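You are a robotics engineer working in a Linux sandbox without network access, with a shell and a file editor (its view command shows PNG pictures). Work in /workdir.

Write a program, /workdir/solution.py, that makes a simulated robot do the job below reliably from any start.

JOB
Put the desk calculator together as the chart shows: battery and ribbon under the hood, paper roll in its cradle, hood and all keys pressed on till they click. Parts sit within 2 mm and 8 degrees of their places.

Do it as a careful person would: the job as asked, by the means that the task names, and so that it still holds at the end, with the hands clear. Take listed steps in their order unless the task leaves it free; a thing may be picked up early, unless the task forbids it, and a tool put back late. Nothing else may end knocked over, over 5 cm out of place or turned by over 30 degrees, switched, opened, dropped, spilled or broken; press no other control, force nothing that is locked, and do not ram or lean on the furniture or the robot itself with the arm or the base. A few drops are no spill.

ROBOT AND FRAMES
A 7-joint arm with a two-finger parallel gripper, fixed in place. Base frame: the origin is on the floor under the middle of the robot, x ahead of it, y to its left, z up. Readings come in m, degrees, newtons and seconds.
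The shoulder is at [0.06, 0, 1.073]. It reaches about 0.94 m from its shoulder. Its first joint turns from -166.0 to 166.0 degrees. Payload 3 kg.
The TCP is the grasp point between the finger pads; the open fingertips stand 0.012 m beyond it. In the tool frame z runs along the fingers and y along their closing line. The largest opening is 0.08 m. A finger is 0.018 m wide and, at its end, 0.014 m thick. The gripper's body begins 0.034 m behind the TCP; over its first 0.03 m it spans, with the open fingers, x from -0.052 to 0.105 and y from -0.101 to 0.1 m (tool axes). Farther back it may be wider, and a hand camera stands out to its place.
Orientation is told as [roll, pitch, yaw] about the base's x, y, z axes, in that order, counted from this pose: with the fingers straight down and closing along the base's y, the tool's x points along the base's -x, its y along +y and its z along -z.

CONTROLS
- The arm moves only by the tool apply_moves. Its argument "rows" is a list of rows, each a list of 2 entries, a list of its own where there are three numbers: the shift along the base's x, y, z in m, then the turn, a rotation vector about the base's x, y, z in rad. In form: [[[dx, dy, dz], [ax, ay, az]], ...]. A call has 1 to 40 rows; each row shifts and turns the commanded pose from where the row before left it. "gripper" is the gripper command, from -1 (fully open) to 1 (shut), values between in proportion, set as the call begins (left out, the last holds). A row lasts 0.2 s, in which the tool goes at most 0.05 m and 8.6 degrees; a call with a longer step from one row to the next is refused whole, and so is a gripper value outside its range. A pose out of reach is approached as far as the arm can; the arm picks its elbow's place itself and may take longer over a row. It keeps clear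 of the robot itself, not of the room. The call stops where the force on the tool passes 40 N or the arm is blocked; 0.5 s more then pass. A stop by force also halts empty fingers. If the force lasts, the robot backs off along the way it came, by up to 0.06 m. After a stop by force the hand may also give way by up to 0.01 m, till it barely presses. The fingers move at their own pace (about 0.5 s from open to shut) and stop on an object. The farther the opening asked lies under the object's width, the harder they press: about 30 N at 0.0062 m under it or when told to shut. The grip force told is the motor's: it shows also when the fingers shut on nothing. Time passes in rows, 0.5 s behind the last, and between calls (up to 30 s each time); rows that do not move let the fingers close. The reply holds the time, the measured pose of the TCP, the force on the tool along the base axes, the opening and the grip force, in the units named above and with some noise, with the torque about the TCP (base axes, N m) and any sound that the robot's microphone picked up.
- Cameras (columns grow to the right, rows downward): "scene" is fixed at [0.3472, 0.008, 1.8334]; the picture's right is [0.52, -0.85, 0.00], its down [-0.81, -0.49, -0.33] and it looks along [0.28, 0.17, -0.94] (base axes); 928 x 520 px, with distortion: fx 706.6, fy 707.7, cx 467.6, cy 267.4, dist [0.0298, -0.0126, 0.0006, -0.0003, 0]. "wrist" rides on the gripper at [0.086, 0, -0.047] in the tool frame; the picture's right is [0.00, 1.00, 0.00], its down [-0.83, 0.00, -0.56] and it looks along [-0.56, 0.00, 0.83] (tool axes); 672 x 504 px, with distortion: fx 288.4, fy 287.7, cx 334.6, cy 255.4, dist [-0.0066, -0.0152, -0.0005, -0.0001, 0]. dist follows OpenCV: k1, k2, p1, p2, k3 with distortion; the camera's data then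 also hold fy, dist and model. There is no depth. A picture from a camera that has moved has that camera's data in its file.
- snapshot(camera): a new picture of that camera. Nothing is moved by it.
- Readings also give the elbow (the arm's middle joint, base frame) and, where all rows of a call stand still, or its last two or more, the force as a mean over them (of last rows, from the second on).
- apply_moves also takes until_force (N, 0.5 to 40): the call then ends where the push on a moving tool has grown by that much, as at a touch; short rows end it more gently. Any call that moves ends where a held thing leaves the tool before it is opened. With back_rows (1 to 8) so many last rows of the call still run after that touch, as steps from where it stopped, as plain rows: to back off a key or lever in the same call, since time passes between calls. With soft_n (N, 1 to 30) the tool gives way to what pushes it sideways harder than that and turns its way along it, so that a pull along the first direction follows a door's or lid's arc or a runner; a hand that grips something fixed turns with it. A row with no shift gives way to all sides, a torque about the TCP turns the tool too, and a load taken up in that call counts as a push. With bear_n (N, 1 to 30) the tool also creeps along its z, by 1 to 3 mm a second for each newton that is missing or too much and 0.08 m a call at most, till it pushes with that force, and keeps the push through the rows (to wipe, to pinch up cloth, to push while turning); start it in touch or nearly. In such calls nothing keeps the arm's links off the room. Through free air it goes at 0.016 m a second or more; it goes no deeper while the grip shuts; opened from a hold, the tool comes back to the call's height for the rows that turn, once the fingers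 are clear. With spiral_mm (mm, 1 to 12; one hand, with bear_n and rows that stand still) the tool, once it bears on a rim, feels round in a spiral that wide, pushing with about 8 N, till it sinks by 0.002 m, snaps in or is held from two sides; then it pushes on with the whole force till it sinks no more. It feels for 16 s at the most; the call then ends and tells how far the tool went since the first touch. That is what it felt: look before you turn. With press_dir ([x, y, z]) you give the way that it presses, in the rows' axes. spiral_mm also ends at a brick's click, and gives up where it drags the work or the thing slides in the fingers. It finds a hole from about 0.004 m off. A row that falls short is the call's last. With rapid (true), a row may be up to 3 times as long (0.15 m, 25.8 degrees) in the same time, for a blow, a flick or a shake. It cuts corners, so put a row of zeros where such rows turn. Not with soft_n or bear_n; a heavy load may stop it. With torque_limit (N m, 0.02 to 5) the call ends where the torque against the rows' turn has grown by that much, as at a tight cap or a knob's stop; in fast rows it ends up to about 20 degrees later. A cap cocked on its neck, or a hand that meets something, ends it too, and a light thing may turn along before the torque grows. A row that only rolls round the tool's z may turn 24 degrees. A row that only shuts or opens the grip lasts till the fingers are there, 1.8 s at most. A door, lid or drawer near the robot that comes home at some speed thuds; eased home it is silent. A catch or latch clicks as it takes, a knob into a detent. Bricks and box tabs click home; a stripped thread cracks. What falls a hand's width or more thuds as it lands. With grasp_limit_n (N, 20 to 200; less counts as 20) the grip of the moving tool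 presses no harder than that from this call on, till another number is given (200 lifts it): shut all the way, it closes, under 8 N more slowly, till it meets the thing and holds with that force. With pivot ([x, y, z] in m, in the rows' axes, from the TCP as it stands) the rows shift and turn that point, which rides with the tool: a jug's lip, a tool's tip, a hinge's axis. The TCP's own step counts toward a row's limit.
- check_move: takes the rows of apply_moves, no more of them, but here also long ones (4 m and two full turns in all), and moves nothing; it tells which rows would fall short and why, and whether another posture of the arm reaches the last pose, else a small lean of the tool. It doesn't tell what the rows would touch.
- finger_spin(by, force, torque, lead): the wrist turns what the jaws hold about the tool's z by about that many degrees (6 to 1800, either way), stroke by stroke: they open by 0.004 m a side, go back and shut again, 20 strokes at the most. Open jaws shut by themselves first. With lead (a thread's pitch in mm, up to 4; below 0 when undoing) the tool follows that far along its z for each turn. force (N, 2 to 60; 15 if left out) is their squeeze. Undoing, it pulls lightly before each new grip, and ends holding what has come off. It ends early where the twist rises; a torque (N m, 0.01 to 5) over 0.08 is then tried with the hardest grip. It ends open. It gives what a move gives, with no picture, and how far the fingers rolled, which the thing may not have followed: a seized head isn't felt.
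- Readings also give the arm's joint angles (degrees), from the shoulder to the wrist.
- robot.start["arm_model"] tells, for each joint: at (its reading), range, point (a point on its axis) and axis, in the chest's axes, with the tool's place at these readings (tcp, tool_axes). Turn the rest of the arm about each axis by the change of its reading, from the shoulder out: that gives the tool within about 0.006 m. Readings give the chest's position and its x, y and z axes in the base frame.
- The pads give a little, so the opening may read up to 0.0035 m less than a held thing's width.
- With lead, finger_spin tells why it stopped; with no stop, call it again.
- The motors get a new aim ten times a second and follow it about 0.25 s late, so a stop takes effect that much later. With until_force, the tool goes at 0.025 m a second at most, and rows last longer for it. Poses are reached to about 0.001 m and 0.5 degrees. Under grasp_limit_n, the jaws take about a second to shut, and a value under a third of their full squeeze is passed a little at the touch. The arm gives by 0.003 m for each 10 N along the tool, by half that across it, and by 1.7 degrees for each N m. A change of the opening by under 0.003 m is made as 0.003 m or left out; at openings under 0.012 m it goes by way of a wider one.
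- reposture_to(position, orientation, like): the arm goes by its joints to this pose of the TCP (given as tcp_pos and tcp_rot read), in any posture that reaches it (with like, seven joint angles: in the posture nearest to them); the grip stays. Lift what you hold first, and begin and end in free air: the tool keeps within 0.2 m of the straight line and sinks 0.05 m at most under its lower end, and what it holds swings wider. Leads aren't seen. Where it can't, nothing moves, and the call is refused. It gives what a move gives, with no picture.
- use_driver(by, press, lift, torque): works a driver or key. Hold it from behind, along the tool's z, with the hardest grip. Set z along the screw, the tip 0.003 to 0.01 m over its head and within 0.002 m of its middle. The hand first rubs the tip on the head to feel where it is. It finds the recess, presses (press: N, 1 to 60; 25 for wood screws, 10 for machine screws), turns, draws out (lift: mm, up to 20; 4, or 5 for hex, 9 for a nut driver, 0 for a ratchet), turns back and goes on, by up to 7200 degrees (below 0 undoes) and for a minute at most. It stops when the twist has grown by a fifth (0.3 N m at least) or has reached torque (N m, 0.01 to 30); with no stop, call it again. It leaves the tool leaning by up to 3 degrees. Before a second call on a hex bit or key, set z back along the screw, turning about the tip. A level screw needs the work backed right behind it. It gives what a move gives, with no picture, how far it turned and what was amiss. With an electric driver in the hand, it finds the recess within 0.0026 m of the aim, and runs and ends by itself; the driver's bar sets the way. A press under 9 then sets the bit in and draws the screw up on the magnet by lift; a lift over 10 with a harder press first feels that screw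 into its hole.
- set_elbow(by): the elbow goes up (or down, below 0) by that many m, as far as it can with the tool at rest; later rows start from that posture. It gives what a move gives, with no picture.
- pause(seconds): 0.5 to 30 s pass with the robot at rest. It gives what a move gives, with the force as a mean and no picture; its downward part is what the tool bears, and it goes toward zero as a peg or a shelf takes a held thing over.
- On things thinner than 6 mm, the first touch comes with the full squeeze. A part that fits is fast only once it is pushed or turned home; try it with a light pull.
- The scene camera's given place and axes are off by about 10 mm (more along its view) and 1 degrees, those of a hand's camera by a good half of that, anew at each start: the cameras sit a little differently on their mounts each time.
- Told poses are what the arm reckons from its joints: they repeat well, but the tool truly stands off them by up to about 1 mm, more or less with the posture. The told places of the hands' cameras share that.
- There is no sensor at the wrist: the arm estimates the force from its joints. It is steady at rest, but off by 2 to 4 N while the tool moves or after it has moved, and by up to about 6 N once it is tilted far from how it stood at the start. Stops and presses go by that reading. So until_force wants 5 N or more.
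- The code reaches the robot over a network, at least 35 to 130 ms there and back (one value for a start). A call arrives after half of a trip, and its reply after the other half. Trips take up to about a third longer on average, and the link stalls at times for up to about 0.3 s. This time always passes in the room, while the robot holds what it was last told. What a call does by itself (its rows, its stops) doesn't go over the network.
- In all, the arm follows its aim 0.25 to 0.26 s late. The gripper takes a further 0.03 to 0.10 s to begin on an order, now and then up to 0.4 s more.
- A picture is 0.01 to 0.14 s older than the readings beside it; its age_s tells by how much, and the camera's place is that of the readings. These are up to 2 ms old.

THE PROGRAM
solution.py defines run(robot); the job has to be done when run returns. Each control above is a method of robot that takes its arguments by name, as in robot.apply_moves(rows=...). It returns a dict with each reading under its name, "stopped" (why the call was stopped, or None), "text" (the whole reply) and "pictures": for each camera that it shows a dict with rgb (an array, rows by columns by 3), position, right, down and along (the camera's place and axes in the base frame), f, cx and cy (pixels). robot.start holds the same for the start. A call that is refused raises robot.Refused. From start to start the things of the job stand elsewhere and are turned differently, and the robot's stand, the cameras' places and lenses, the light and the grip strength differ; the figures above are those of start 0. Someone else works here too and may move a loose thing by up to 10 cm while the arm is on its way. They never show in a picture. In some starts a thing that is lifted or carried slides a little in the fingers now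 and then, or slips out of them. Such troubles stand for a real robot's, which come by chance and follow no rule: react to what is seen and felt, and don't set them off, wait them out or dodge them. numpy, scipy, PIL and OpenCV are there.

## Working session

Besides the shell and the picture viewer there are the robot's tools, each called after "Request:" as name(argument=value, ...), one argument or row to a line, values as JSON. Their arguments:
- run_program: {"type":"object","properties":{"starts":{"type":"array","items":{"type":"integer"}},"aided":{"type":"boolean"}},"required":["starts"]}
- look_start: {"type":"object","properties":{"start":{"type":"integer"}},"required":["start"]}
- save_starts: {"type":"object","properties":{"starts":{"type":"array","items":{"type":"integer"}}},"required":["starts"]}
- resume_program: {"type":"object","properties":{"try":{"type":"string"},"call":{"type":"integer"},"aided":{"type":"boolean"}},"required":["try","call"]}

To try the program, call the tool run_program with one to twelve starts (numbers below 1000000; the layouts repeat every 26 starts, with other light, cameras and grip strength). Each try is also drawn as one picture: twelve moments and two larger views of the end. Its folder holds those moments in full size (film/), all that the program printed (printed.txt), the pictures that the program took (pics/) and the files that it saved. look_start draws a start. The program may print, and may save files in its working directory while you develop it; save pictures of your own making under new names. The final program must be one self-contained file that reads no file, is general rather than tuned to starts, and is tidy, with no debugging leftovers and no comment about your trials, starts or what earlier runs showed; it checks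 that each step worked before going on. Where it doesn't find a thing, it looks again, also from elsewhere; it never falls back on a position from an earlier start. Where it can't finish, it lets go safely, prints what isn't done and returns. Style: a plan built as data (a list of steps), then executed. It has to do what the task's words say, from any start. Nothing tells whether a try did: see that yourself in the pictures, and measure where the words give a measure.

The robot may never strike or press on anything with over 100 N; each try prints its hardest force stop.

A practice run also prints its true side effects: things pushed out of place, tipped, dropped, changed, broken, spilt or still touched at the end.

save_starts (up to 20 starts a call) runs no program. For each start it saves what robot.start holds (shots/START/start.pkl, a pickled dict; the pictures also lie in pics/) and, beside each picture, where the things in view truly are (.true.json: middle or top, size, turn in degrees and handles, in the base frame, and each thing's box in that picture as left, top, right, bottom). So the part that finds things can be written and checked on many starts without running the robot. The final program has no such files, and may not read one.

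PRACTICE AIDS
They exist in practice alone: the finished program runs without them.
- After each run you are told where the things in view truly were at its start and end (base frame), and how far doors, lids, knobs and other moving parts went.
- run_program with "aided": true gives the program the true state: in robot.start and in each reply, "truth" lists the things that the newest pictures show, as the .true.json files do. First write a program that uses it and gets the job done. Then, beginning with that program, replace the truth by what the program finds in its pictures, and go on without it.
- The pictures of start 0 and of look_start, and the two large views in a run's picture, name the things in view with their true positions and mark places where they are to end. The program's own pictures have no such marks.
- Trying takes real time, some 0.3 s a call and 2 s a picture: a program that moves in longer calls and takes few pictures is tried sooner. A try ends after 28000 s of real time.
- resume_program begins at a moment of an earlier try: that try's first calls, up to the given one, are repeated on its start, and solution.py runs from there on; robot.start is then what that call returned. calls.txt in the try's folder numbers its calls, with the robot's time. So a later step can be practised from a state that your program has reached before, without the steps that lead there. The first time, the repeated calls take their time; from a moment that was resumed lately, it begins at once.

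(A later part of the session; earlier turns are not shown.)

```bash
cd /workdir; cat src/70_job.py
```

```text
# ---------------------------------------------------------------- the steps

# The hand's turn, height, pitch and shift towards the robot in the views that tell how its camera sits.
CALIBRATION_VIEWS = [(0, 0.15, 0, 0), (-75, 0.14, 0, 0), (-30, 0.11, 0, 0), (0, 0.13, 20, 0.05),
                     (75, 0.14, 0, 0), (150, 0.15, 0, 0), (0, 0.12, -15, 0)]
# Where the hand stands to look over the desk, along and before the foot of the chart.
STATIONS = [(-0.42, -0.08), (-0.42, -0.2), (-0.28, -0.2), (-0.28, -0.08), (-0.1, -0.26),
            (0.1, -0.2), (0.1, -0.08), (0.25, -0.08), (0.25, -0.2), (0.38, -0.2), (0.38, -0.08)]


def within_reach(point):
    """The nearest point at that height which the arm reaches with the fingers straight down."""
    offset, rise = point[:2] - SHOULDER[:2], point[2] + HAND_LENGTH - SHOULDER[2]
    radius = WRIST_OFFSET + np.sqrt(0.7 ** 2 - rise ** 2)
    return np.r_[SHOULDER[:2] + offset * min(1, radius / np.linalg.norm(offset)), point[2]]


def backed_off(frame, grip, gap):
    """The tool's pose with the fingertips so far over the upper face of a part that is to be gripped."""
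    return frame @ pose(*FACES[face_of(frame)][2, :3] * (grip.depth + gap)) @ grip.tool


class Job:
    """The actions that the plan is made of."""

    def __init__(self, robot):
        self.arm, self.desk = Arm(robot), Desk()
        self.held = self.tool_on_part = None
        self.refits = Counter()

    # ---- getting to know the desk

    def find_calculator(self):
        """Find the calculator in the scene picture, with the arm swung aside if it hides it, then from above."""
        arm, desk = self.arm, self.desk
        for swing in (0, 25, -50):
            arm.move(pose(*SHOULDER, swing) @ pose(*-SHOULDER) @ arm.aim)
            scene = arm.overview()
            frame = spot_calculator(scene, np.array([0.3, 0.2, NOMINAL_DESK]), 0.7, 0.007, range(0, 360, 8))
            if frame is not None:
                desk.calculator, desk.chart = frame, spot_chart([scene], frame[:3, 3])[1]
                return self.relocate_calculator()
        raise Trouble("the calculator is not in the scene camera's view")

    def relocate_calculator(self):
        """Look from above for the calculator, round its last place."""
        desk, middle = self.desk, self.desk.calculator[:3, 3]
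        for turn in (0, 155, 80):
            picture = self.view(carry(pose(*middle, azimuth(middle) + turn), [-0.03, 0, 0.25]), turn)
            spotted = spot_calculator(picture, middle, 0.18, 0.005, range(0, 360, 5), desk.fitted(), self.load())
            for guess in [desk.calculator] if spotted is None else [spotted, desk.calculator]:
                frame, share, _ = fit_calculator([picture], guess, desk.fitted(), self.load(), (16, 8, 4, 2))
                if share > 0.7:
                    desk.calculator = frame
                    return
        raise Trouble("the calculator is not where it was thought to be")

    def calibrate(self):
        arm, desk, pictures, frames = self.arm, self.desk, [], []
        arm.mount = np.eye(4)
        self.relocate_calculator()
        bearing = azimuth(desk.calculator[:3, 3])
        for turn, height, pitch, back in CALIBRATION_VIEWS:
            above = pose(*carry(desk.calculator, [-0.02, -0.04, height]), bearing + turn)
            arm.move(hand_at(carry(above, [-back, 0, 0]), bearing + turn, pitch), settle=2)
            picture = arm.look()
            frame = spot_calculator(picture, desk.calculator[:3, 3], 0.04, 0.003, yaw_of(desk.calculator) + np.array([-2, 0, 2]))
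            if frame is None:
                continue
            pictures.append(picture)
            frames.append(fit_calculator([picture], frame, reaches=(16, 8, 4, 2))[0])
            if len(pictures) >= 3:
                arm.mount, desk.calculator = fit_mount(pictures, frames, arm.mount)
                frames = [fit_calculator([view], desk.calculator)[0] for view in pictures]
        fits = [fit_calculator([view], desk.calculator) for view in pictures]
        if len(fits) < 5 or any(share < 0.7 or apart(frame, desk.calculator) > 1.2 * MM for frame, share, _ in fits):
            raise Trouble("the views of the calculator do not agree")

    def find_chart(self):
        """Find exactly where the chart stands, from high over the calculator."""
        desk, middle = self.desk, self.desk.calculator[:3, 3]
        covers = [box.at(desk.calculator) for box in (DECK, *DISPLAY)]
        for ahead, height in ((0.04, 0.33), (-0.05, 0.3), (0.0, 0.38)):
            pictures = [self.view(carry(pose(*middle, azimuth(middle)), [ahead, side, height]), 0) for side in (-0.16, 0.0)]
            score, frame = spot_chart(pictures, middle, covers)
            if score > 0.7:
                desk.chart = frame
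                return self.check_calculator(pictures[-1]) or self.relocate_calculator()
        raise Trouble("the chart could not be made out")

    def survey(self, wanted=None):
        """Look over the desk, from other sides too if parts are missing."""
        desk, pictures = self.desk, []
        missing, middle = [wanted] if wanted else PARTS, carry(desk.chart, [0, -0.15, 0])
        for turn, height in ((0, 0.17), (155, 0.14), (80, 0.14)):
            pictures += [self.view(carry(desk.chart, [x, y - (0.1 if turn else 0), height]), turn) for x, y in STATIONS]
            desk.notice(pictures[-len(STATIONS):], wanted)
            missing = [part for part in missing if part not in desk.lying and not self.track_down(part, pictures, middle, 0.6)]
            if not missing:
                break
        if desk.strewn is None and len(desk.lying) > 3:
            desk.strewn = Delaunay([frame[:2, 3] for frame in desk.lying.values()])
        if desk.strewn is None:
            raise Trouble("the parts could not be found")
        if wanted in missing:
            raise Missing(f"the {wanted.name} could not be found")

    def check_calculator(self, picture):
        """Follow the calculator as the hand sees it from here; gives whether it is still about where it was."""
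        desk = self.desk
        covers = self.load() + [part.box.at(frame) for part, frame in desk.lying.items()]
        for reaches in ((4, 2), (18, 9, 4, 2)):
            frame, share, hits = fit_calculator([picture], desk.calculator, desk.fitted(), covers, reaches)
            if share > 0.75:
                desk.calculator = frame if hits > 25 else desk.calculator
                return True
        return False

    def load(self):
        """The box of the held part, if there is one."""
        return [self.held.box.at(self.arm.tool @ inv(self.tool_on_part))] if self.held else []

    # ---- handling

    def travel(self, goal, opening=None):
        arm, part = self.arm, self.held
        points = hand(np.eye(4), max(arm.opening, opening or 0))
        if part:
            points = np.r_[points, carry(inv(self.tool_on_part), part.skin)]
        stride = 0.025 if part else 0.04
        arm.move(*self.desk.route(arm.aim, goal, points, 0.8 * stride, part), opening=opening, stride=stride, settle=2)

    def view(self, point, turn):
        """A picture taken with the hand at a point, or as close over it as there is room."""
        point = within_reach(point)
        tool = hand_at(point, azimuth(point) + turn)
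        while self.desk.clearance(hand(tool, FULL_OPENING)) < 0.02:
            tool = raised(tool, 0.02)
        if not self.held:
            self.keep_posture()
        self.travel(tool, None if self.held else FULL_OPENING)
        return self.arm.look()

    def rise(self, height):
        self.arm.move(raised(self.arm.aim, height))

    def keep_posture(self):
        """Straighten the arm, well clear of the desk, if it needs that."""
        if self.arm.askew:
            bearing = azimuth(self.desk.calculator[:3, 3])
            self.travel(hand_at(carry(pose(*SHOULDER[:2], self.desk.level, bearing), [0.48, 0, 0.26]), bearing))
            self.arm.straighten()

    def find(self, part):
        """Look for a part round the place where it was last, then all over the desk."""
        desk, pictures = self.desk, []
        if part in desk.lying:
            last = desk.lying.pop(part)[:3, 3]
            for turn in (0, -80, 80, 160):
                pictures.append(self.view(np.r_[last[:2], desk.level + 0.17], turn))
                if part in desk.notice(pictures[-1:], part):
                    return
            if self.track_down(part, pictures, last, 0.17):
                return
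        self.survey(part)

    def track_down(self, part, pictures, middle, reach):
        """Go to whatever has the part's outline in the pictures; gives whether one of these things is the part."""
        sightings = self.desk.hunt(pictures, part, middle, reach)[:3]
        return any(self.study(part, sighting.frame) for sighting in sightings if sighting.score > 0.4)

    def study(self, part, frame):
        """Look from close by and all round at where a part may lie, however it lies; gives whether it is there."""
        desk, middle = self.desk, (frame @ part.middle)[:3, 3]
        desk.lying[part] = frame
        pictures = [self.view(carry(pose(*middle, azimuth(middle) + turn), [-0.02, 0, 0.1]), turn) for turn in (-90, 0, 90, 180)]
        del desk.lying[part]
        if part in desk.notice(pictures, part):
            return True
        found = desk.hunt(pictures, part, middle, 0.025, slack=np.inf)
        if not found or found[0].score < part.plainness:
            return False
        frame = found[0].frame
        desk.record(part, pose(*frame[:3, 3], yaw_of(frame)) if desk.is_plain(frame) else frame)
        return True

    def look_closer(self, part):
        """Study the part where it is thought to lie, and look for it if it is not there; gives whether it was."""
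        last = self.desk.lying[part]
        there = self.study(part, last)
        if not there:
            self.desk.lying[part] = last
            self.find(part)
        return there

    def plan_grip(self, part):
        desk, frame = self.desk, self.desk.lying[part]
        purpose = "seat" if desk.is_plain(frame) else "tip" if face_of(frame) else "move"
        choice = desk.choose_grip(part, frame, purpose) or desk.choose_grip(part, frame, "move")
        if choice is None:
            raise Trouble(f"the hand cannot get at the {part.name}")
        return choice

    def lookout(self, part, tool, opening):
        """A pose over the tool's from which the camera looks nearly straight down on what it is to grip."""
        overhang = carry(inv(tool) @ self.desk.lying[part], part.hull)[:, 0].max()
        for ahead in np.array([1.0, 0.5]) * min(0.06, 0.08 - overhang):
            above = pose(*-ahead * unit(tool[:2, 0]), 0.1) @ tool
            if reachable(above) and self.desk.clearance(hand(above, opening)) > 0.02 and tilt_of(tool @ FINGERS_DOWN) < 25:
                return above
        return raised(tool, 0.1)

    def close_in(self, part):
        """Look at an upright part from high and from low; gives the grip if it lies as was thought."""
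        arm, desk, planned = self.arm, self.desk, self.desk.lying[part]
        grip, opening = self.plan_grip(part)
        self.travel(self.lookout(part, planned @ grip.tool, opening), opening)
        high = arm.look()
        if part not in desk.notice([high], part):
            self.find(part)
            desk.setbacks[part, grip.side] += apart(desk.lying[part], planned) < 5 * MM
        elif desk.settle(part, planned, 5 * MM):
            planned = desk.lying[part]
            self.travel(backed_off(planned, grip, 0.025))
            low = arm.look()
            found = examine([high, low], part, planned, desk.things(part))
            alone = examine([low], part, found.frame, desk.things(part))
            if found.score > GOOD_SCORE and found.part not in desk.seated and apart(alone.frame, found.frame) < 2 * MM:
                desk.record(found.part, pose(*found.frame[:3, 3], yaw_of(found.frame)))
                if found.part is part and desk.settle(part, planned, 3 * MM):
                    return grip
            else:
                desk.setbacks[part, grip.side] += 1
                self.look_closer(part)
        return None

    def close_in_on_stray(self, part):
        """Study a part that has tipped or lies on something; gives the grip if it is still there as the hand comes."""
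        desk = self.desk
        if self.look_closer(part) and not desk.is_plain(desk.lying[part]):
            planned = desk.lying[part]
            grip, opening = self.plan_grip(part)
            self.travel(backed_off(planned, grip, 0.025), opening)
            frame, share = fit_part([self.arm.look()], part, planned, desk.things(part), ON_SEAT, with_print=False)
            if share > 0.7 * part.plainness and apart(frame, planned) < 3 * MM:
                return grip
            desk.setbacks[part, grip.side] += 1
        return None

    def approach(self, part):
        """Bring the open hand over the part; gives the grip."""
        for _ in range(6):
            self.keep_posture()
            if part not in self.desk.lying:
                self.find(part)
            grip = self.close_in(part) if self.desk.is_plain(self.desk.lying[part]) else self.close_in_on_stray(part)
            if grip:
                return grip
        raise Trouble(f"the {part.name} could not be made out")

    def pick(self, part):
        """Take a part; gives whether it can be seated as it is held."""
        arm, desk = self.arm, self.desk
        grip = self.approach(part)
        goal = desk.lying[part] @ grip.tool
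        arm.move(backed_off(desk.lying[part], grip, 0.012), settle=0)
        if arm.feel(goal, stride=4 * MM) > 2 * MM:
            desk.setbacks[part, grip.side] += 1
            raise Trouble(f"the fingers met something beside the {part.name}")
        arm.set_opening(0)
        if not (grip.width(part) if grip.square else part.size.min()) - 4 * MM < arm.opening < grip.width(part) + 4 * MM:
            arm.set_opening(grip.width(part) + 8 * MM)
            raise Trouble(f"the fingers missed the {part.name}")
        offset = (inv(arm.tool) @ goal)[:3, 3] * [1, 0, 1]
        self.held, self.tool_on_part = part, grip.tool @ pose(*-offset)
        return desk.is_plain(desk.lying.pop(part)) and grip.purpose == "seat" and \
            desk.release_pose(part, self.tool_on_part, arm.opening + 1 * MM) is not None

    def set_down(self):
        """Put the held part on a free spot of the desk, as upright as the hand can turn it."""
        arm, desk, part = self.arm, self.desk, self.held
        opening = min(arm.opening + 10 * MM, FULL_OPENING)
        place, rest = desk.free_place(part, arm.tool, self.tool_on_part, opening)
        goal = place @ self.tool_on_part
        self.travel(raised(goal, 0.012))
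        arm.feel(raised(goal, -0.5 * MM), force=6, stride=2 * MM)
        self.let_go(opening, rest)
        self.rise(0.04)

    def let_go(self, opening, rest):
        self.arm.set_opening(opening)
        self.desk.record(self.held, rest)
        self.held = None

    def check_hold(self, picture):
        """Make sure that the held part has not slid, and note where the camera sees it between the fingers."""
        part, tool = self.held, self.arm.tool
        expected, axes = tool @ inv(self.tool_on_part), np.abs(self.tool_on_part[:3, :3])
        leeway = np.r_[axes @ [1 * MM, 1 * MM, 3 * MM], axes @ [0.01, 0.1, 0.01]]
        frame, share = fit_part([picture], part, expected, leeway=leeway, reaches=(10, 5, 2))
        if share > 0.6:
            moved = carry(frame, part.hull) - carry(expected, part.hull)
            if np.linalg.norm(np.cross(moved, unit(carry(expected, part.hull) - picture.eye)), axis=1).mean() > part.play:
                raise Trouble(f"the {part.name} slid in the fingers")
            self.tool_on_part = self.tool_on_part @ pose(y=-np.clip(moved.mean(0) @ tool[:3, 1], -1 * MM, 1 * MM))

    def height_over_seat(self):
        return (self.arm.tool @ inv(self.tool_on_part))[2, 3] - self.desk.seat(self.held)[2, 3]

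    def insert(self, part):
        """Carry the part over its seat, let the seat guide it in, and let go."""
        arm, desk = self.arm, self.desk
        width = arm.opening + 1 * MM
        release = inv(desk.calculator) @ desk.release_pose(part, self.tool_on_part, width) @ inv(self.tool_on_part)
        lift = part.entry + part.seat[2, 3] - release[2, 3]
        self.travel(raised(desk.calculator @ release @ self.tool_on_part, lift + 0.015))
        picture = arm.look()
        self.check_hold(picture)
        if not self.check_calculator(picture):
            self.relocate_calculator()
            self.travel(raised(desk.calculator @ release @ self.tool_on_part, lift + 0.015))
        goal = desk.calculator @ release @ self.tool_on_part
        arm.move(raised(goal, lift + 4 * MM), settle=0)
        if arm.feel(goal, force=8, stride=1.5 * MM) > 0.8 * MM and self.height_over_seat() > 3 * MM:
            arm.feel_round()
            arm.follow([raised(arm.aim, max(goal[2, 3] - arm.aim[2, 3], 0))] * 2)
        self.require_hold()
        if self.height_over_seat() > part.let_go + 0.3 * MM:
            raise Trouble(f"the {part.name} does not go in")
        self.let_go(width + 6 * MM, raised(desk.seat(part), part.rest))

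    def require_hold(self):
        if self.arm.opening < self.held.size.min() - 4 * MM:
            raise Trouble(f"the {self.held.name} slipped out of the fingers")

    def press(self, part):
        """Push on the part with the shut fingers, till it clicks if it is one that does; gives whether it is home."""
        arm = self.arm
        home = hand_at(raised(self.desk.seat(part), part.height + FINGERTIP)[:3, 3], heading(arm.aim))
        arm.move(raised(arm.aim, max(part.depths) + 7 * MM), raised(home, part.let_go + 4 * MM), settle=0)
        arm.set_opening(0)
        arm.feel(raised(home, -2 * MM), force=6, stride=2 * MM)
        at_touch = arm.force
        for _ in range(8):
            if arm.clicked or arm.force[2] > part.firmness - 3:
                break
            arm.bear_down(np.clip((part.firmness - arm.force[2]) / 3, 1, 3) * MM, (arm.force - at_touch)[:2])
        return arm.tool[2, 3] - home[2, 3] < 2 * MM and (arm.clicked or not part.clicks)

    def sits_right(self, part, pictures):
        """Whether the pictures show the part in its place, the right way round."""
        seat = self.desk.seat(part)
        covers = [other.box.at(self.desk.seat(other)) for other in self.desk.seated if other is not part]
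        frame, share = fit_part(pictures, part, seat, covers, ON_SEAT)
        seen = print_match(pictures, part, frame, covers) > 0.5 if part.printed else share > 0.3
        return seen and apart(frame, seat) < 2 * MM and abs(yaw_of(inv(seat) @ frame)) < 8

    def inspect(self, part):
        arm = self.arm
        arm.move(raised(arm.aim, 0.055), settle=2)
        picture = arm.look()
        self.check_calculator(picture)
        return self.sits_right(part, [picture]) or self.sits_right(part, self.look_over())

    def look_over(self):
        """Pictures of the calculator from two sides."""
        middle = carry(self.desk.calculator, [-0.01, -0.01, 0.17])
        pictures = [self.view(carry(pose(*middle, azimuth(middle)), [ahead, 0, 0]), turn)
                    for turn, ahead in ((0, 0.05), (150, -0.05))]
        self.check_calculator(pictures[-1])
        return pictures

    def take_for_seating(self, part):
        """Pick the part up, putting it down again in a better way for as long as it cannot be seated as it is held."""
        for _ in range(5):
            if self.held:
                self.set_down()
            if self.pick(part):
                return
        raise Trouble(f"no grip was found from which the {part.name} can be seated")

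    def install(self, part):
        desk = self.desk
        if part not in desk.seated:
            self.take_for_seating(part)
            self.arm.clicked = False
            self.insert(part)
            if part.firmness and not (self.press(part) or self.press(part)):
                raise Trouble(f"the {part.name} did not go home")
            desk.seated.append(part)
            del desk.lying[part]
        if not self.inspect(part) and not part.clicks and self.refits[part] < 2:
            self.refits[part] += 1
            desk.seated.remove(part)
            desk.record(part, desk.seat(part))
            raise Trouble(f"the {part.name} does not sit right")

    def review(self):
        pictures = self.look_over()
        wrong = [part.name for part in self.desk.seated
                 if not isinstance(part, (Battery, Ribbon)) and not self.sits_right(part, pictures)]
        if wrong:
            raise Trouble("not seen in its place: " + ", ".join(wrong))

    def recover(self):
        """Get clear after trouble, with nothing in the hand."""
        arm, desk = self.arm, self.desk
        if self.held and arm.opening < 5 * MM:
            desk.lying[self.held] = pose(*arm.tool[:2, 3], desk.level)
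            lost, self.held = self.held, None
            self.find(lost)
        else:
            self.rise(0.03)
            if self.held:
                self.set_down()
            self.keep_posture()

    def withdraw(self):
        """Leave the hand open and clear; what it still holds is first lowered onto whatever is below."""
        arm = self.arm
        if self.held:
            for _ in range(4):
                if arm.feel(raised(arm.aim, -0.1), force=6) > 2 * MM:
                    break
            arm.set_opening(arm.opening + 8 * MM)
        self.rise(max(0, NOMINAL_DESK + 0.2 - arm.aim[2, 3]))
        arm.set_opening(FULL_OPENING)
```

```bash
cd /workdir; cat src/20_models.py src/30_picture.py src/35_edges.py
```

```text
# ---------------------------------------------------------------- the robot and the fixed things (mm)

SHOULDER = np.array([0.06, 0.0, 1.073])
UPPER_ARM, FOREARM, FOREARM_KINK = 0.3266, 0.3928, np.radians(12.1)
WRIST_OFFSET, HAND_LENGTH = 0.088, 0.207
FINGERS_DOWN = np.diag([-1.0, 1.0, -1.0, 1.0])
FINGERTIP = 12 * MM
FULL_OPENING = 80 * MM
HAND_BODY = [Box((-22, -102, -64), (22, 102, -34)), Box((-33, -104, -125), (33, 104, -64)),
             Box((-53, -26, -105), (0, 26, -34)), Box((66, -20, -80), (106, 20, -34)),
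             Box((20, -10, -125), (90, 10, -65)), Box((-55, -55, -290), (55, 55, -125))]


def azimuth(point):
    """The direction in which the robot faces a point."""
    return np.degrees(np.arctan2(point[1] - SHOULDER[1], point[0] - SHOULDER[0]))


def finger_boxes(opening):
    half = opening / 2 / MM
    steps = [(-6, 12, 9, 14.5), (-12, -6, 9, 18), (-18, -12, 9, 22), (-40, -18, 11, 26.5)]
    return [Box((-side, low, back), (side, high, front)) for back, front, side, thick in steps
            for low, high in ((half, half + thick), (-half - thick, -half))]


NOMINAL_DESK = 0.78
DECK = Box((-105, -102.5, 0), (105, 102.5, 36))
PLATE = Box((-98, -98, 36.5), (20, 20, 36.6))
STEM = [Box((-5, -5, -5), (5, 5, 0)), Box((-2, -2, 0), (2, 2, 9))]  # about the seat of its key
BAY = Box((43, -94, 36), (87, 14, 43.4))
DISPLAY = [Box((-98, 0, -21), (20, 42.5, 0), pose(0, 40 * MM, 36 * MM, roll=45)), Box((-98, 70, 36), (20, 98, 66))]
CRADLE = Box((32, 45, 36), (98, 86, 56))

CHART_LEAN = 60.0
CHART = Box((-206, 0, -6), (206, 298, 0), twist([0, 0, 0, np.radians(CHART_LEAN), 0, 0]))
CHART_BERTH = Box((-212, 0, -6), (212, 304, 6), CHART.frame)
CHART_PRINT = [((-206, 0, 206, 298), 1.0), ((-192, 12, 54, 252), 0.6), ((-177, 188, -51, 231), 0.15),
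               ((-26, 183, 42, 236), 1.0), ((-182, 18, -44, 155), 0.3), ((-177, 23, -83, 150), 0.75),
               ((-21, 18, 39, 153), 0.95), ((-9, 90, 26, 141), 0.15), ((-6, 28, 24, 79), 0.2)]

# ---------------------------------------------------------------- pictures

# Colour axes in which the desk's grain and shadows count for little.
OFF_WOOD = np.float32([[0.22, 0.17, 0.11], [-0.44, 0.0, 0.90], [-0.50, 0.83, -0.24]]).T


class Picture:
    """A picture with its camera; mount corrects the camera's told place."""

    def __init__(self, data, mount=np.eye(4), hand=()):
        self.rgb = np.asarray(data["rgb"], np.float32)
        self.greyness = (self.rgb[..., 2] - self.rgb[..., 0]) / (self.rgb.sum(2) + 30)
        self.off_wood = self.rgb @ OFF_WOOD
        self.focus = np.array([data["f"], data.get("fy", data["f"])])
        self.centre = np.array([data["cx"], data["cy"]])
        self.lens = data.get("dist", np.zeros(5))
        self.told = np.eye(4)
        self.told[:3, :3] = Rotation.from_matrix(np.c_[data["right"], data["down"], data["along"]]).as_matrix()
        self.told[:3, 3] = data["position"]
        self.hand = hand
        self.remount(mount)

    def remount(self, mount):
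        self.frame = self.told @ mount
        self.eye = self.frame[:3, 3]

    def project(self, points):
        """The pixels of points in the base frame; far outside the picture for those out of view."""
        local = (points - self.eye) @ self.frame[:3, :3]
        depth = np.maximum(local[..., 2], 1e-6)
        x, y = local[..., 0] / depth, local[..., 1] / depth
        k1, k2, p1, p2, k3 = self.lens
        r = np.minimum(x * x + y * y, 2.6)
        bend = 1 + r * (k1 + r * (k2 + r * k3)) + 2 * np.clip(p1 * y + p2 * x, -0.1, 0.1)
        return np.clip(np.stack([x * bend + p2 * r, y * bend + p1 * r], -1) * self.focus + self.centre, -9e3, 9e3)

    def sees(self, points, covers=(), margin=1 * MM):
        """Which points are in the picture, and covered neither by the hand nor by the given boxes."""
        pixels = self.project(points)
        seen = ((pixels > 4) & (pixels < np.array(self.rgb.shape[1::-1]) - 5)).all(-1)
        for box in [*self.hand, *covers]:
            seen[seen] = ~box.hides(self.eye, points[seen], margin)
        return seen

    def read(self, image, points):
        return interpolate(image, self.project(points))


def interpolate(image, pixels):
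    """The values of an image between its pixels."""
    pixels = np.clip(pixels, 0, np.array(image.shape[1::-1]) - 1.001)
    column, row = pixels[..., 0].astype(int), pixels[..., 1].astype(int)
    a, b = (pixels[..., 0] - column).astype(np.float32), (pixels[..., 1] - row).astype(np.float32)
    if image.ndim == 3:
        a, b = a[..., None], b[..., None]
    return ((image[row, column] * (1 - a) + image[row, column + 1] * a) * (1 - b)
            + (image[row + 1, column] * (1 - a) + image[row + 1, column + 1] * a) * b)


def blurred(image, sigma):
    return cv2.GaussianBlur(image, (0, 0), sigma)


def search(picture, image, pattern, centre, reach, step, yaws, covers=()):
    """Slide and turn a pattern of points and values over the desk; gives the pose at which it correlates best."""
    points, values = pattern
    half, rim = int(reach / step), int(np.linalg.norm(points[:, :2], axis=1).max() / step) + 1
    axis = np.arange(-half - rim, half + rim + 1) * step
    heights, layer_of = np.unique(points[:, 2], return_inverse=True)
    layers = []
    for height in heights:
        floor = centre + grid(axis, axis, [height])
        seen = picture.sees(floor, covers)
        layer = picture.read(image, floor)
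        layer[~seen] = layer[seen].mean() if seen.any() else 0
        layers.append(layer.reshape(len(axis), len(axis)))
    squares = [layer * layer for layer in layers]
    weights, size = normalised(values).astype(np.float32), 2 * half + 1
    floor_variance = len(points) * (0.15 * image.std()) ** 2
    best = (-1.0, None)
    for yaw in yaws:
        total, square, match = np.zeros((3, size, size), np.float32)
        cells = np.round(carry(pose(yaw=yaw), points)[:, :2] / step).astype(int) + rim
        for (i, j), k, weight in zip(cells, layer_of, weights):
            window = np.s_[i:i + size, j:j + size]
            total += layers[k][window]
            square += squares[k][window]
            match += layers[k][window] * weight
        score = match / np.sqrt(np.maximum(square - total * total / len(points), 0) + floor_variance)
        i, j = np.unravel_index(score.argmax(), score.shape)
        if score[i, j] > best[0]:
            best = (float(score[i, j]), pose(*(centre + [(i - half) * step, (j - half) * step, 0]), yaw))
    return best[1]


def polish(pictures, images, pattern, start, covers=()):
    """Move a pattern on the desk to where it correlates best with several pictures."""
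    points, values = pattern
    seen = [picture.sees(carry(start, points), covers) for picture in pictures]
    used = [(picture, image, points[s], normalised(values[s]), s.mean())
            for picture, image, s in zip(pictures, images, seen) if s.mean() > 0.3]
    if not used:
        return 0.0, start

    def moved(p):
        return start @ pose(p[0] * MM, p[1] * MM, 0, p[2])

    def misfit(p):
        scores = [normalised(picture.read(image, carry(moved(p), own))) @ wanted
                  for picture, image, own, wanted, _ in used]
        return -np.average(scores, weights=[entry[-1] for entry in used])

    options = {"initial_simplex": np.r_[np.zeros((1, 3)), 4 * np.eye(3)], "xatol": 0.1, "fatol": 1e-3}
    result = minimize(misfit, np.zeros(3), method="Nelder-Mead", options=options)
    return -result.fun, moved(result.x)


def spot_calculator(picture, near, reach, step, yaws, covered=(), covers=()):
    """The rough pose of the light deck with its dark key plate and bay, but for the places that parts cover."""
    points = grid(np.arange(-101.5, 103, 7), np.arange(-100, 36, 7), [37]) * MM
    for box in covered:
        points = points[box.distance(points) > 9 * MM]
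    pattern = points, 1.0 - ((PLATE.distance(points) < 1 * MM) | (BAY.distance(points) < 0))
    image = blurred(picture.rgb[..., 0], 1.5)
    score, frame = polish([picture], [image], pattern, search(picture, image, pattern, near, reach, step, yaws, covers), covers)
    return frame if score > 0.6 else None


def spot_chart(pictures, near, covers=()):
    """How well the chart's print, facing the robot, is seen in its darker surroundings, and the chart's pose."""
    flat = grid(np.arange(-231, 232, 14), np.arange(7, 325, 16), [0])
    values = np.full(len(flat), 0.3)
    for (left, bottom, right, top), value in CHART_PRINT:
        values[((flat[:, :2] > (left, bottom)) & (flat[:, :2] < (right, top))).all(1)] = value
    pattern, images = (carry(CHART.frame, flat * MM), values), [blurred(picture.rgb[..., 2], 3.5) for picture in pictures]
    guesses = [search(picture, image, pattern, near, 0.4, 0.009, azimuth(near) + np.arange(-150, -29, 4), covers)
               for picture, image in zip(pictures, images)]
    _, frame = max((polish(pictures, images, pattern, guess, covers) for guess in guesses), key=lambda fit: fit[0])
    return polish(pictures, images, pattern, frame, covers)

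# ---------------------------------------------------------------- exact fits


@dataclass
class Edges:
    """Points on a thing's outline (in its own frame), and where a picture shows them."""
    picture: Picture
    points: np.ndarray
    pixels: np.ndarray
    normals: np.ndarray
    expected: int

    def misfit(self, frame):
        return ((self.picture.project(carry(frame, self.points)) - self.pixels) * self.normals).sum(1)


def along(start, end, spacing, skip):
    length = np.linalg.norm(end - start)
    count = int((length - 2 * skip) / spacing)
    return start + unit(end - start) * np.linspace(skip, length - skip, max(count, 0))[:, None]


def outline(picture, frame, corners, rounding, spacing):
    """Points, tangents and outward directions on the outline of a convex thing with rounded edges."""
    eye = carry(inv(frame), picture.eye)
    local = carry(inv(picture.frame) @ frame, corners)
    flat = local[:, :2] / np.maximum(local[:, 2:], 1e-3)
    ring = corners[cv2.convexHull(flat.astype(np.float32), returnPoints=False)[:, 0]]
    found = []
    for start, end in zip(ring, np.roll(ring, -1, 0)):
        outward = unit(np.cross(end - start, start - eye))
        outward *= np.sign(outward @ (start - corners.mean(0)))
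        points = along(start, end, spacing, spacing / 2) if np.linalg.norm(end - start) > 2 * spacing else [(start + end) / 2]
        found += [(point + rounding * outward, unit(end - start), outward) for point in points]
    return np.array(found).reshape(-1, 3, 3).transpose(1, 0, 2)


def find_edges(picture, image, frame, rim, reach, covers=(), least=8.0):
    """Look across an expected outline for the strongest step: in a grey image, dark inside to light outside."""
    points, tangents, outward = rim
    seen = picture.sees(carry(frame, points), covers)
    points, tangents, outward = points[seen], tangents[seen], outward[seen]
    pixels = picture.project(carry(frame, points))
    tangent = unit(picture.project(carry(frame, points + tangents * MM / 10)) - pixels)
    normal = tangent[:, ::-1] * [-1, 1]
    normal *= np.sign(((picture.project(carry(frame, points + outward * MM / 10)) - pixels) * normal).sum(1))[:, None]
    offsets = np.arange(-reach - 1, reach + 1.01, 0.25)
    line = pixels[:, None] + normal[:, None] * offsets[:, None]
    profile = sum(interpolate(image, line + side * tangent[:, None]) for side in (-1.2, 0, 1.2)) / 3
    slope, offsets = profile[:, 8:] - profile[:, :-8], offsets[4:-4]
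    strength = np.linalg.norm(slope, axis=2) if image.ndim == 3 else np.maximum(slope, 0)
    peak = (strength[:, 1:-1] >= strength[:, :-2]) & (strength[:, 1:-1] >= strength[:, 2:])
    merit = peak * strength[:, 1:-1] * np.exp(-0.5 * (offsets[1:-1] / reach) ** 2)
    index, best = np.arange(len(points)), merit.argmax(1) + 1
    around = np.clip(best[:, None] + np.arange(-4, 5), 0, len(offsets) - 1)
    crest = np.maximum(strength[index[:, None], around] - 0.7 * strength[index, best][:, None], 0) + 1e-9
    offset = (crest * offsets[around]).sum(1) / crest.sum(1)
    good = merit[index, best - 1] > least
    return Edges(picture, points[good], (pixels + normal * offset[:, None])[good], normal[good], len(points))


def softened(misfit, scale):
    """Residuals whose squares grow only slowly for outliers."""
    return np.sign(misfit) * np.sqrt(np.log1p((misfit / scale) ** 2))


def agreement(edges, frame):
    """The share of the expected edge points that lie where the pose has them, and their number."""
    hits = sum(int((np.abs(e.misfit(frame)) < 1.0).sum()) for e in edges)
    return hits / max(sum(e.expected for e in edges), 1), hits


def calculator_edges(picture, frame, reach, covered, covers=()):
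    """The dark outlines of the key plate and, while it is bare, of the bay."""
    covers = [box.at(frame) for box in (*covered, *DISPLAY, CRADLE)] + list(covers)
    red = picture.rgb[..., 0]
    plate = outline(picture, frame, PLATE.corners(), 0, 4 * MM)
    edges = [find_edges(picture, red, frame, plate, reach, covers + [BAY.at(frame)], 14)]
    if not any(box.distance(BAY.corners()).max() < 1 * MM for box in covered):
        edges.append(find_edges(picture, red, frame, outline(picture, frame, BAY.corners(), 0, 6 * MM), reach, covers, 14))
    return edges


def fit_calculator(pictures, start, covered=(), covers=(), reaches=(8, 4, 2)):
    """The calculator's pose from its edges; also the share and number of edge points that agree."""
    step, leeway = np.zeros(6), np.array([0.02, 0.02, 0.001, 0.001, 0.001, 0.1])
    for reach in reaches:
        edges = [e for p in pictures for e in calculator_edges(p, start @ twist(step), reach, covered, covers)]

        def residuals(p):
            misfit = np.concatenate([e.misfit(start @ twist(p)) for e in edges])
            return np.r_[softened(misfit, reach / 4), p / leeway]

        step = least_squares(residuals, step, x_scale=leeway, max_nfev=25).x
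    frame = start @ twist(step)
    return (frame, *agreement(edges, frame))


def fit_mount(pictures, starts, mount):
    """How the hand's camera really sits, and the calculator's pose, from several views of the calculator."""
    leeway = np.r_[[0.01] * 3, [0.02] * 3, 0.05, 0.05, 0.0005, 0.1]
    edges = [calculator_edges(picture, frame, 2, ()) for picture, frame in zip(pictures, starts)]
    x, y, yaw = *starts[0][:2, 3], yaw_of(starts[0])

    def frame_of(p):
        return pose(x + p[6], y + p[7], NOMINAL_DESK + p[8], yaw + np.degrees(p[9]))

    def residuals(p):
        for picture in pictures:
            picture.remount(twist(p[:6]))
        return np.concatenate([e.misfit(frame_of(p)) for own in edges for e in own])

    found = np.r_[untwist(mount), np.zeros(4)]
    for scale in (8, 2, 0.6):
        found = least_squares(lambda p: np.r_[softened(residuals(p), scale) / 3, p / leeway], found, x_scale=leeway).x
    for picture in pictures:
        picture.remount(twist(found[:6]))
    return twist(found[:6]), frame_of(found)
```

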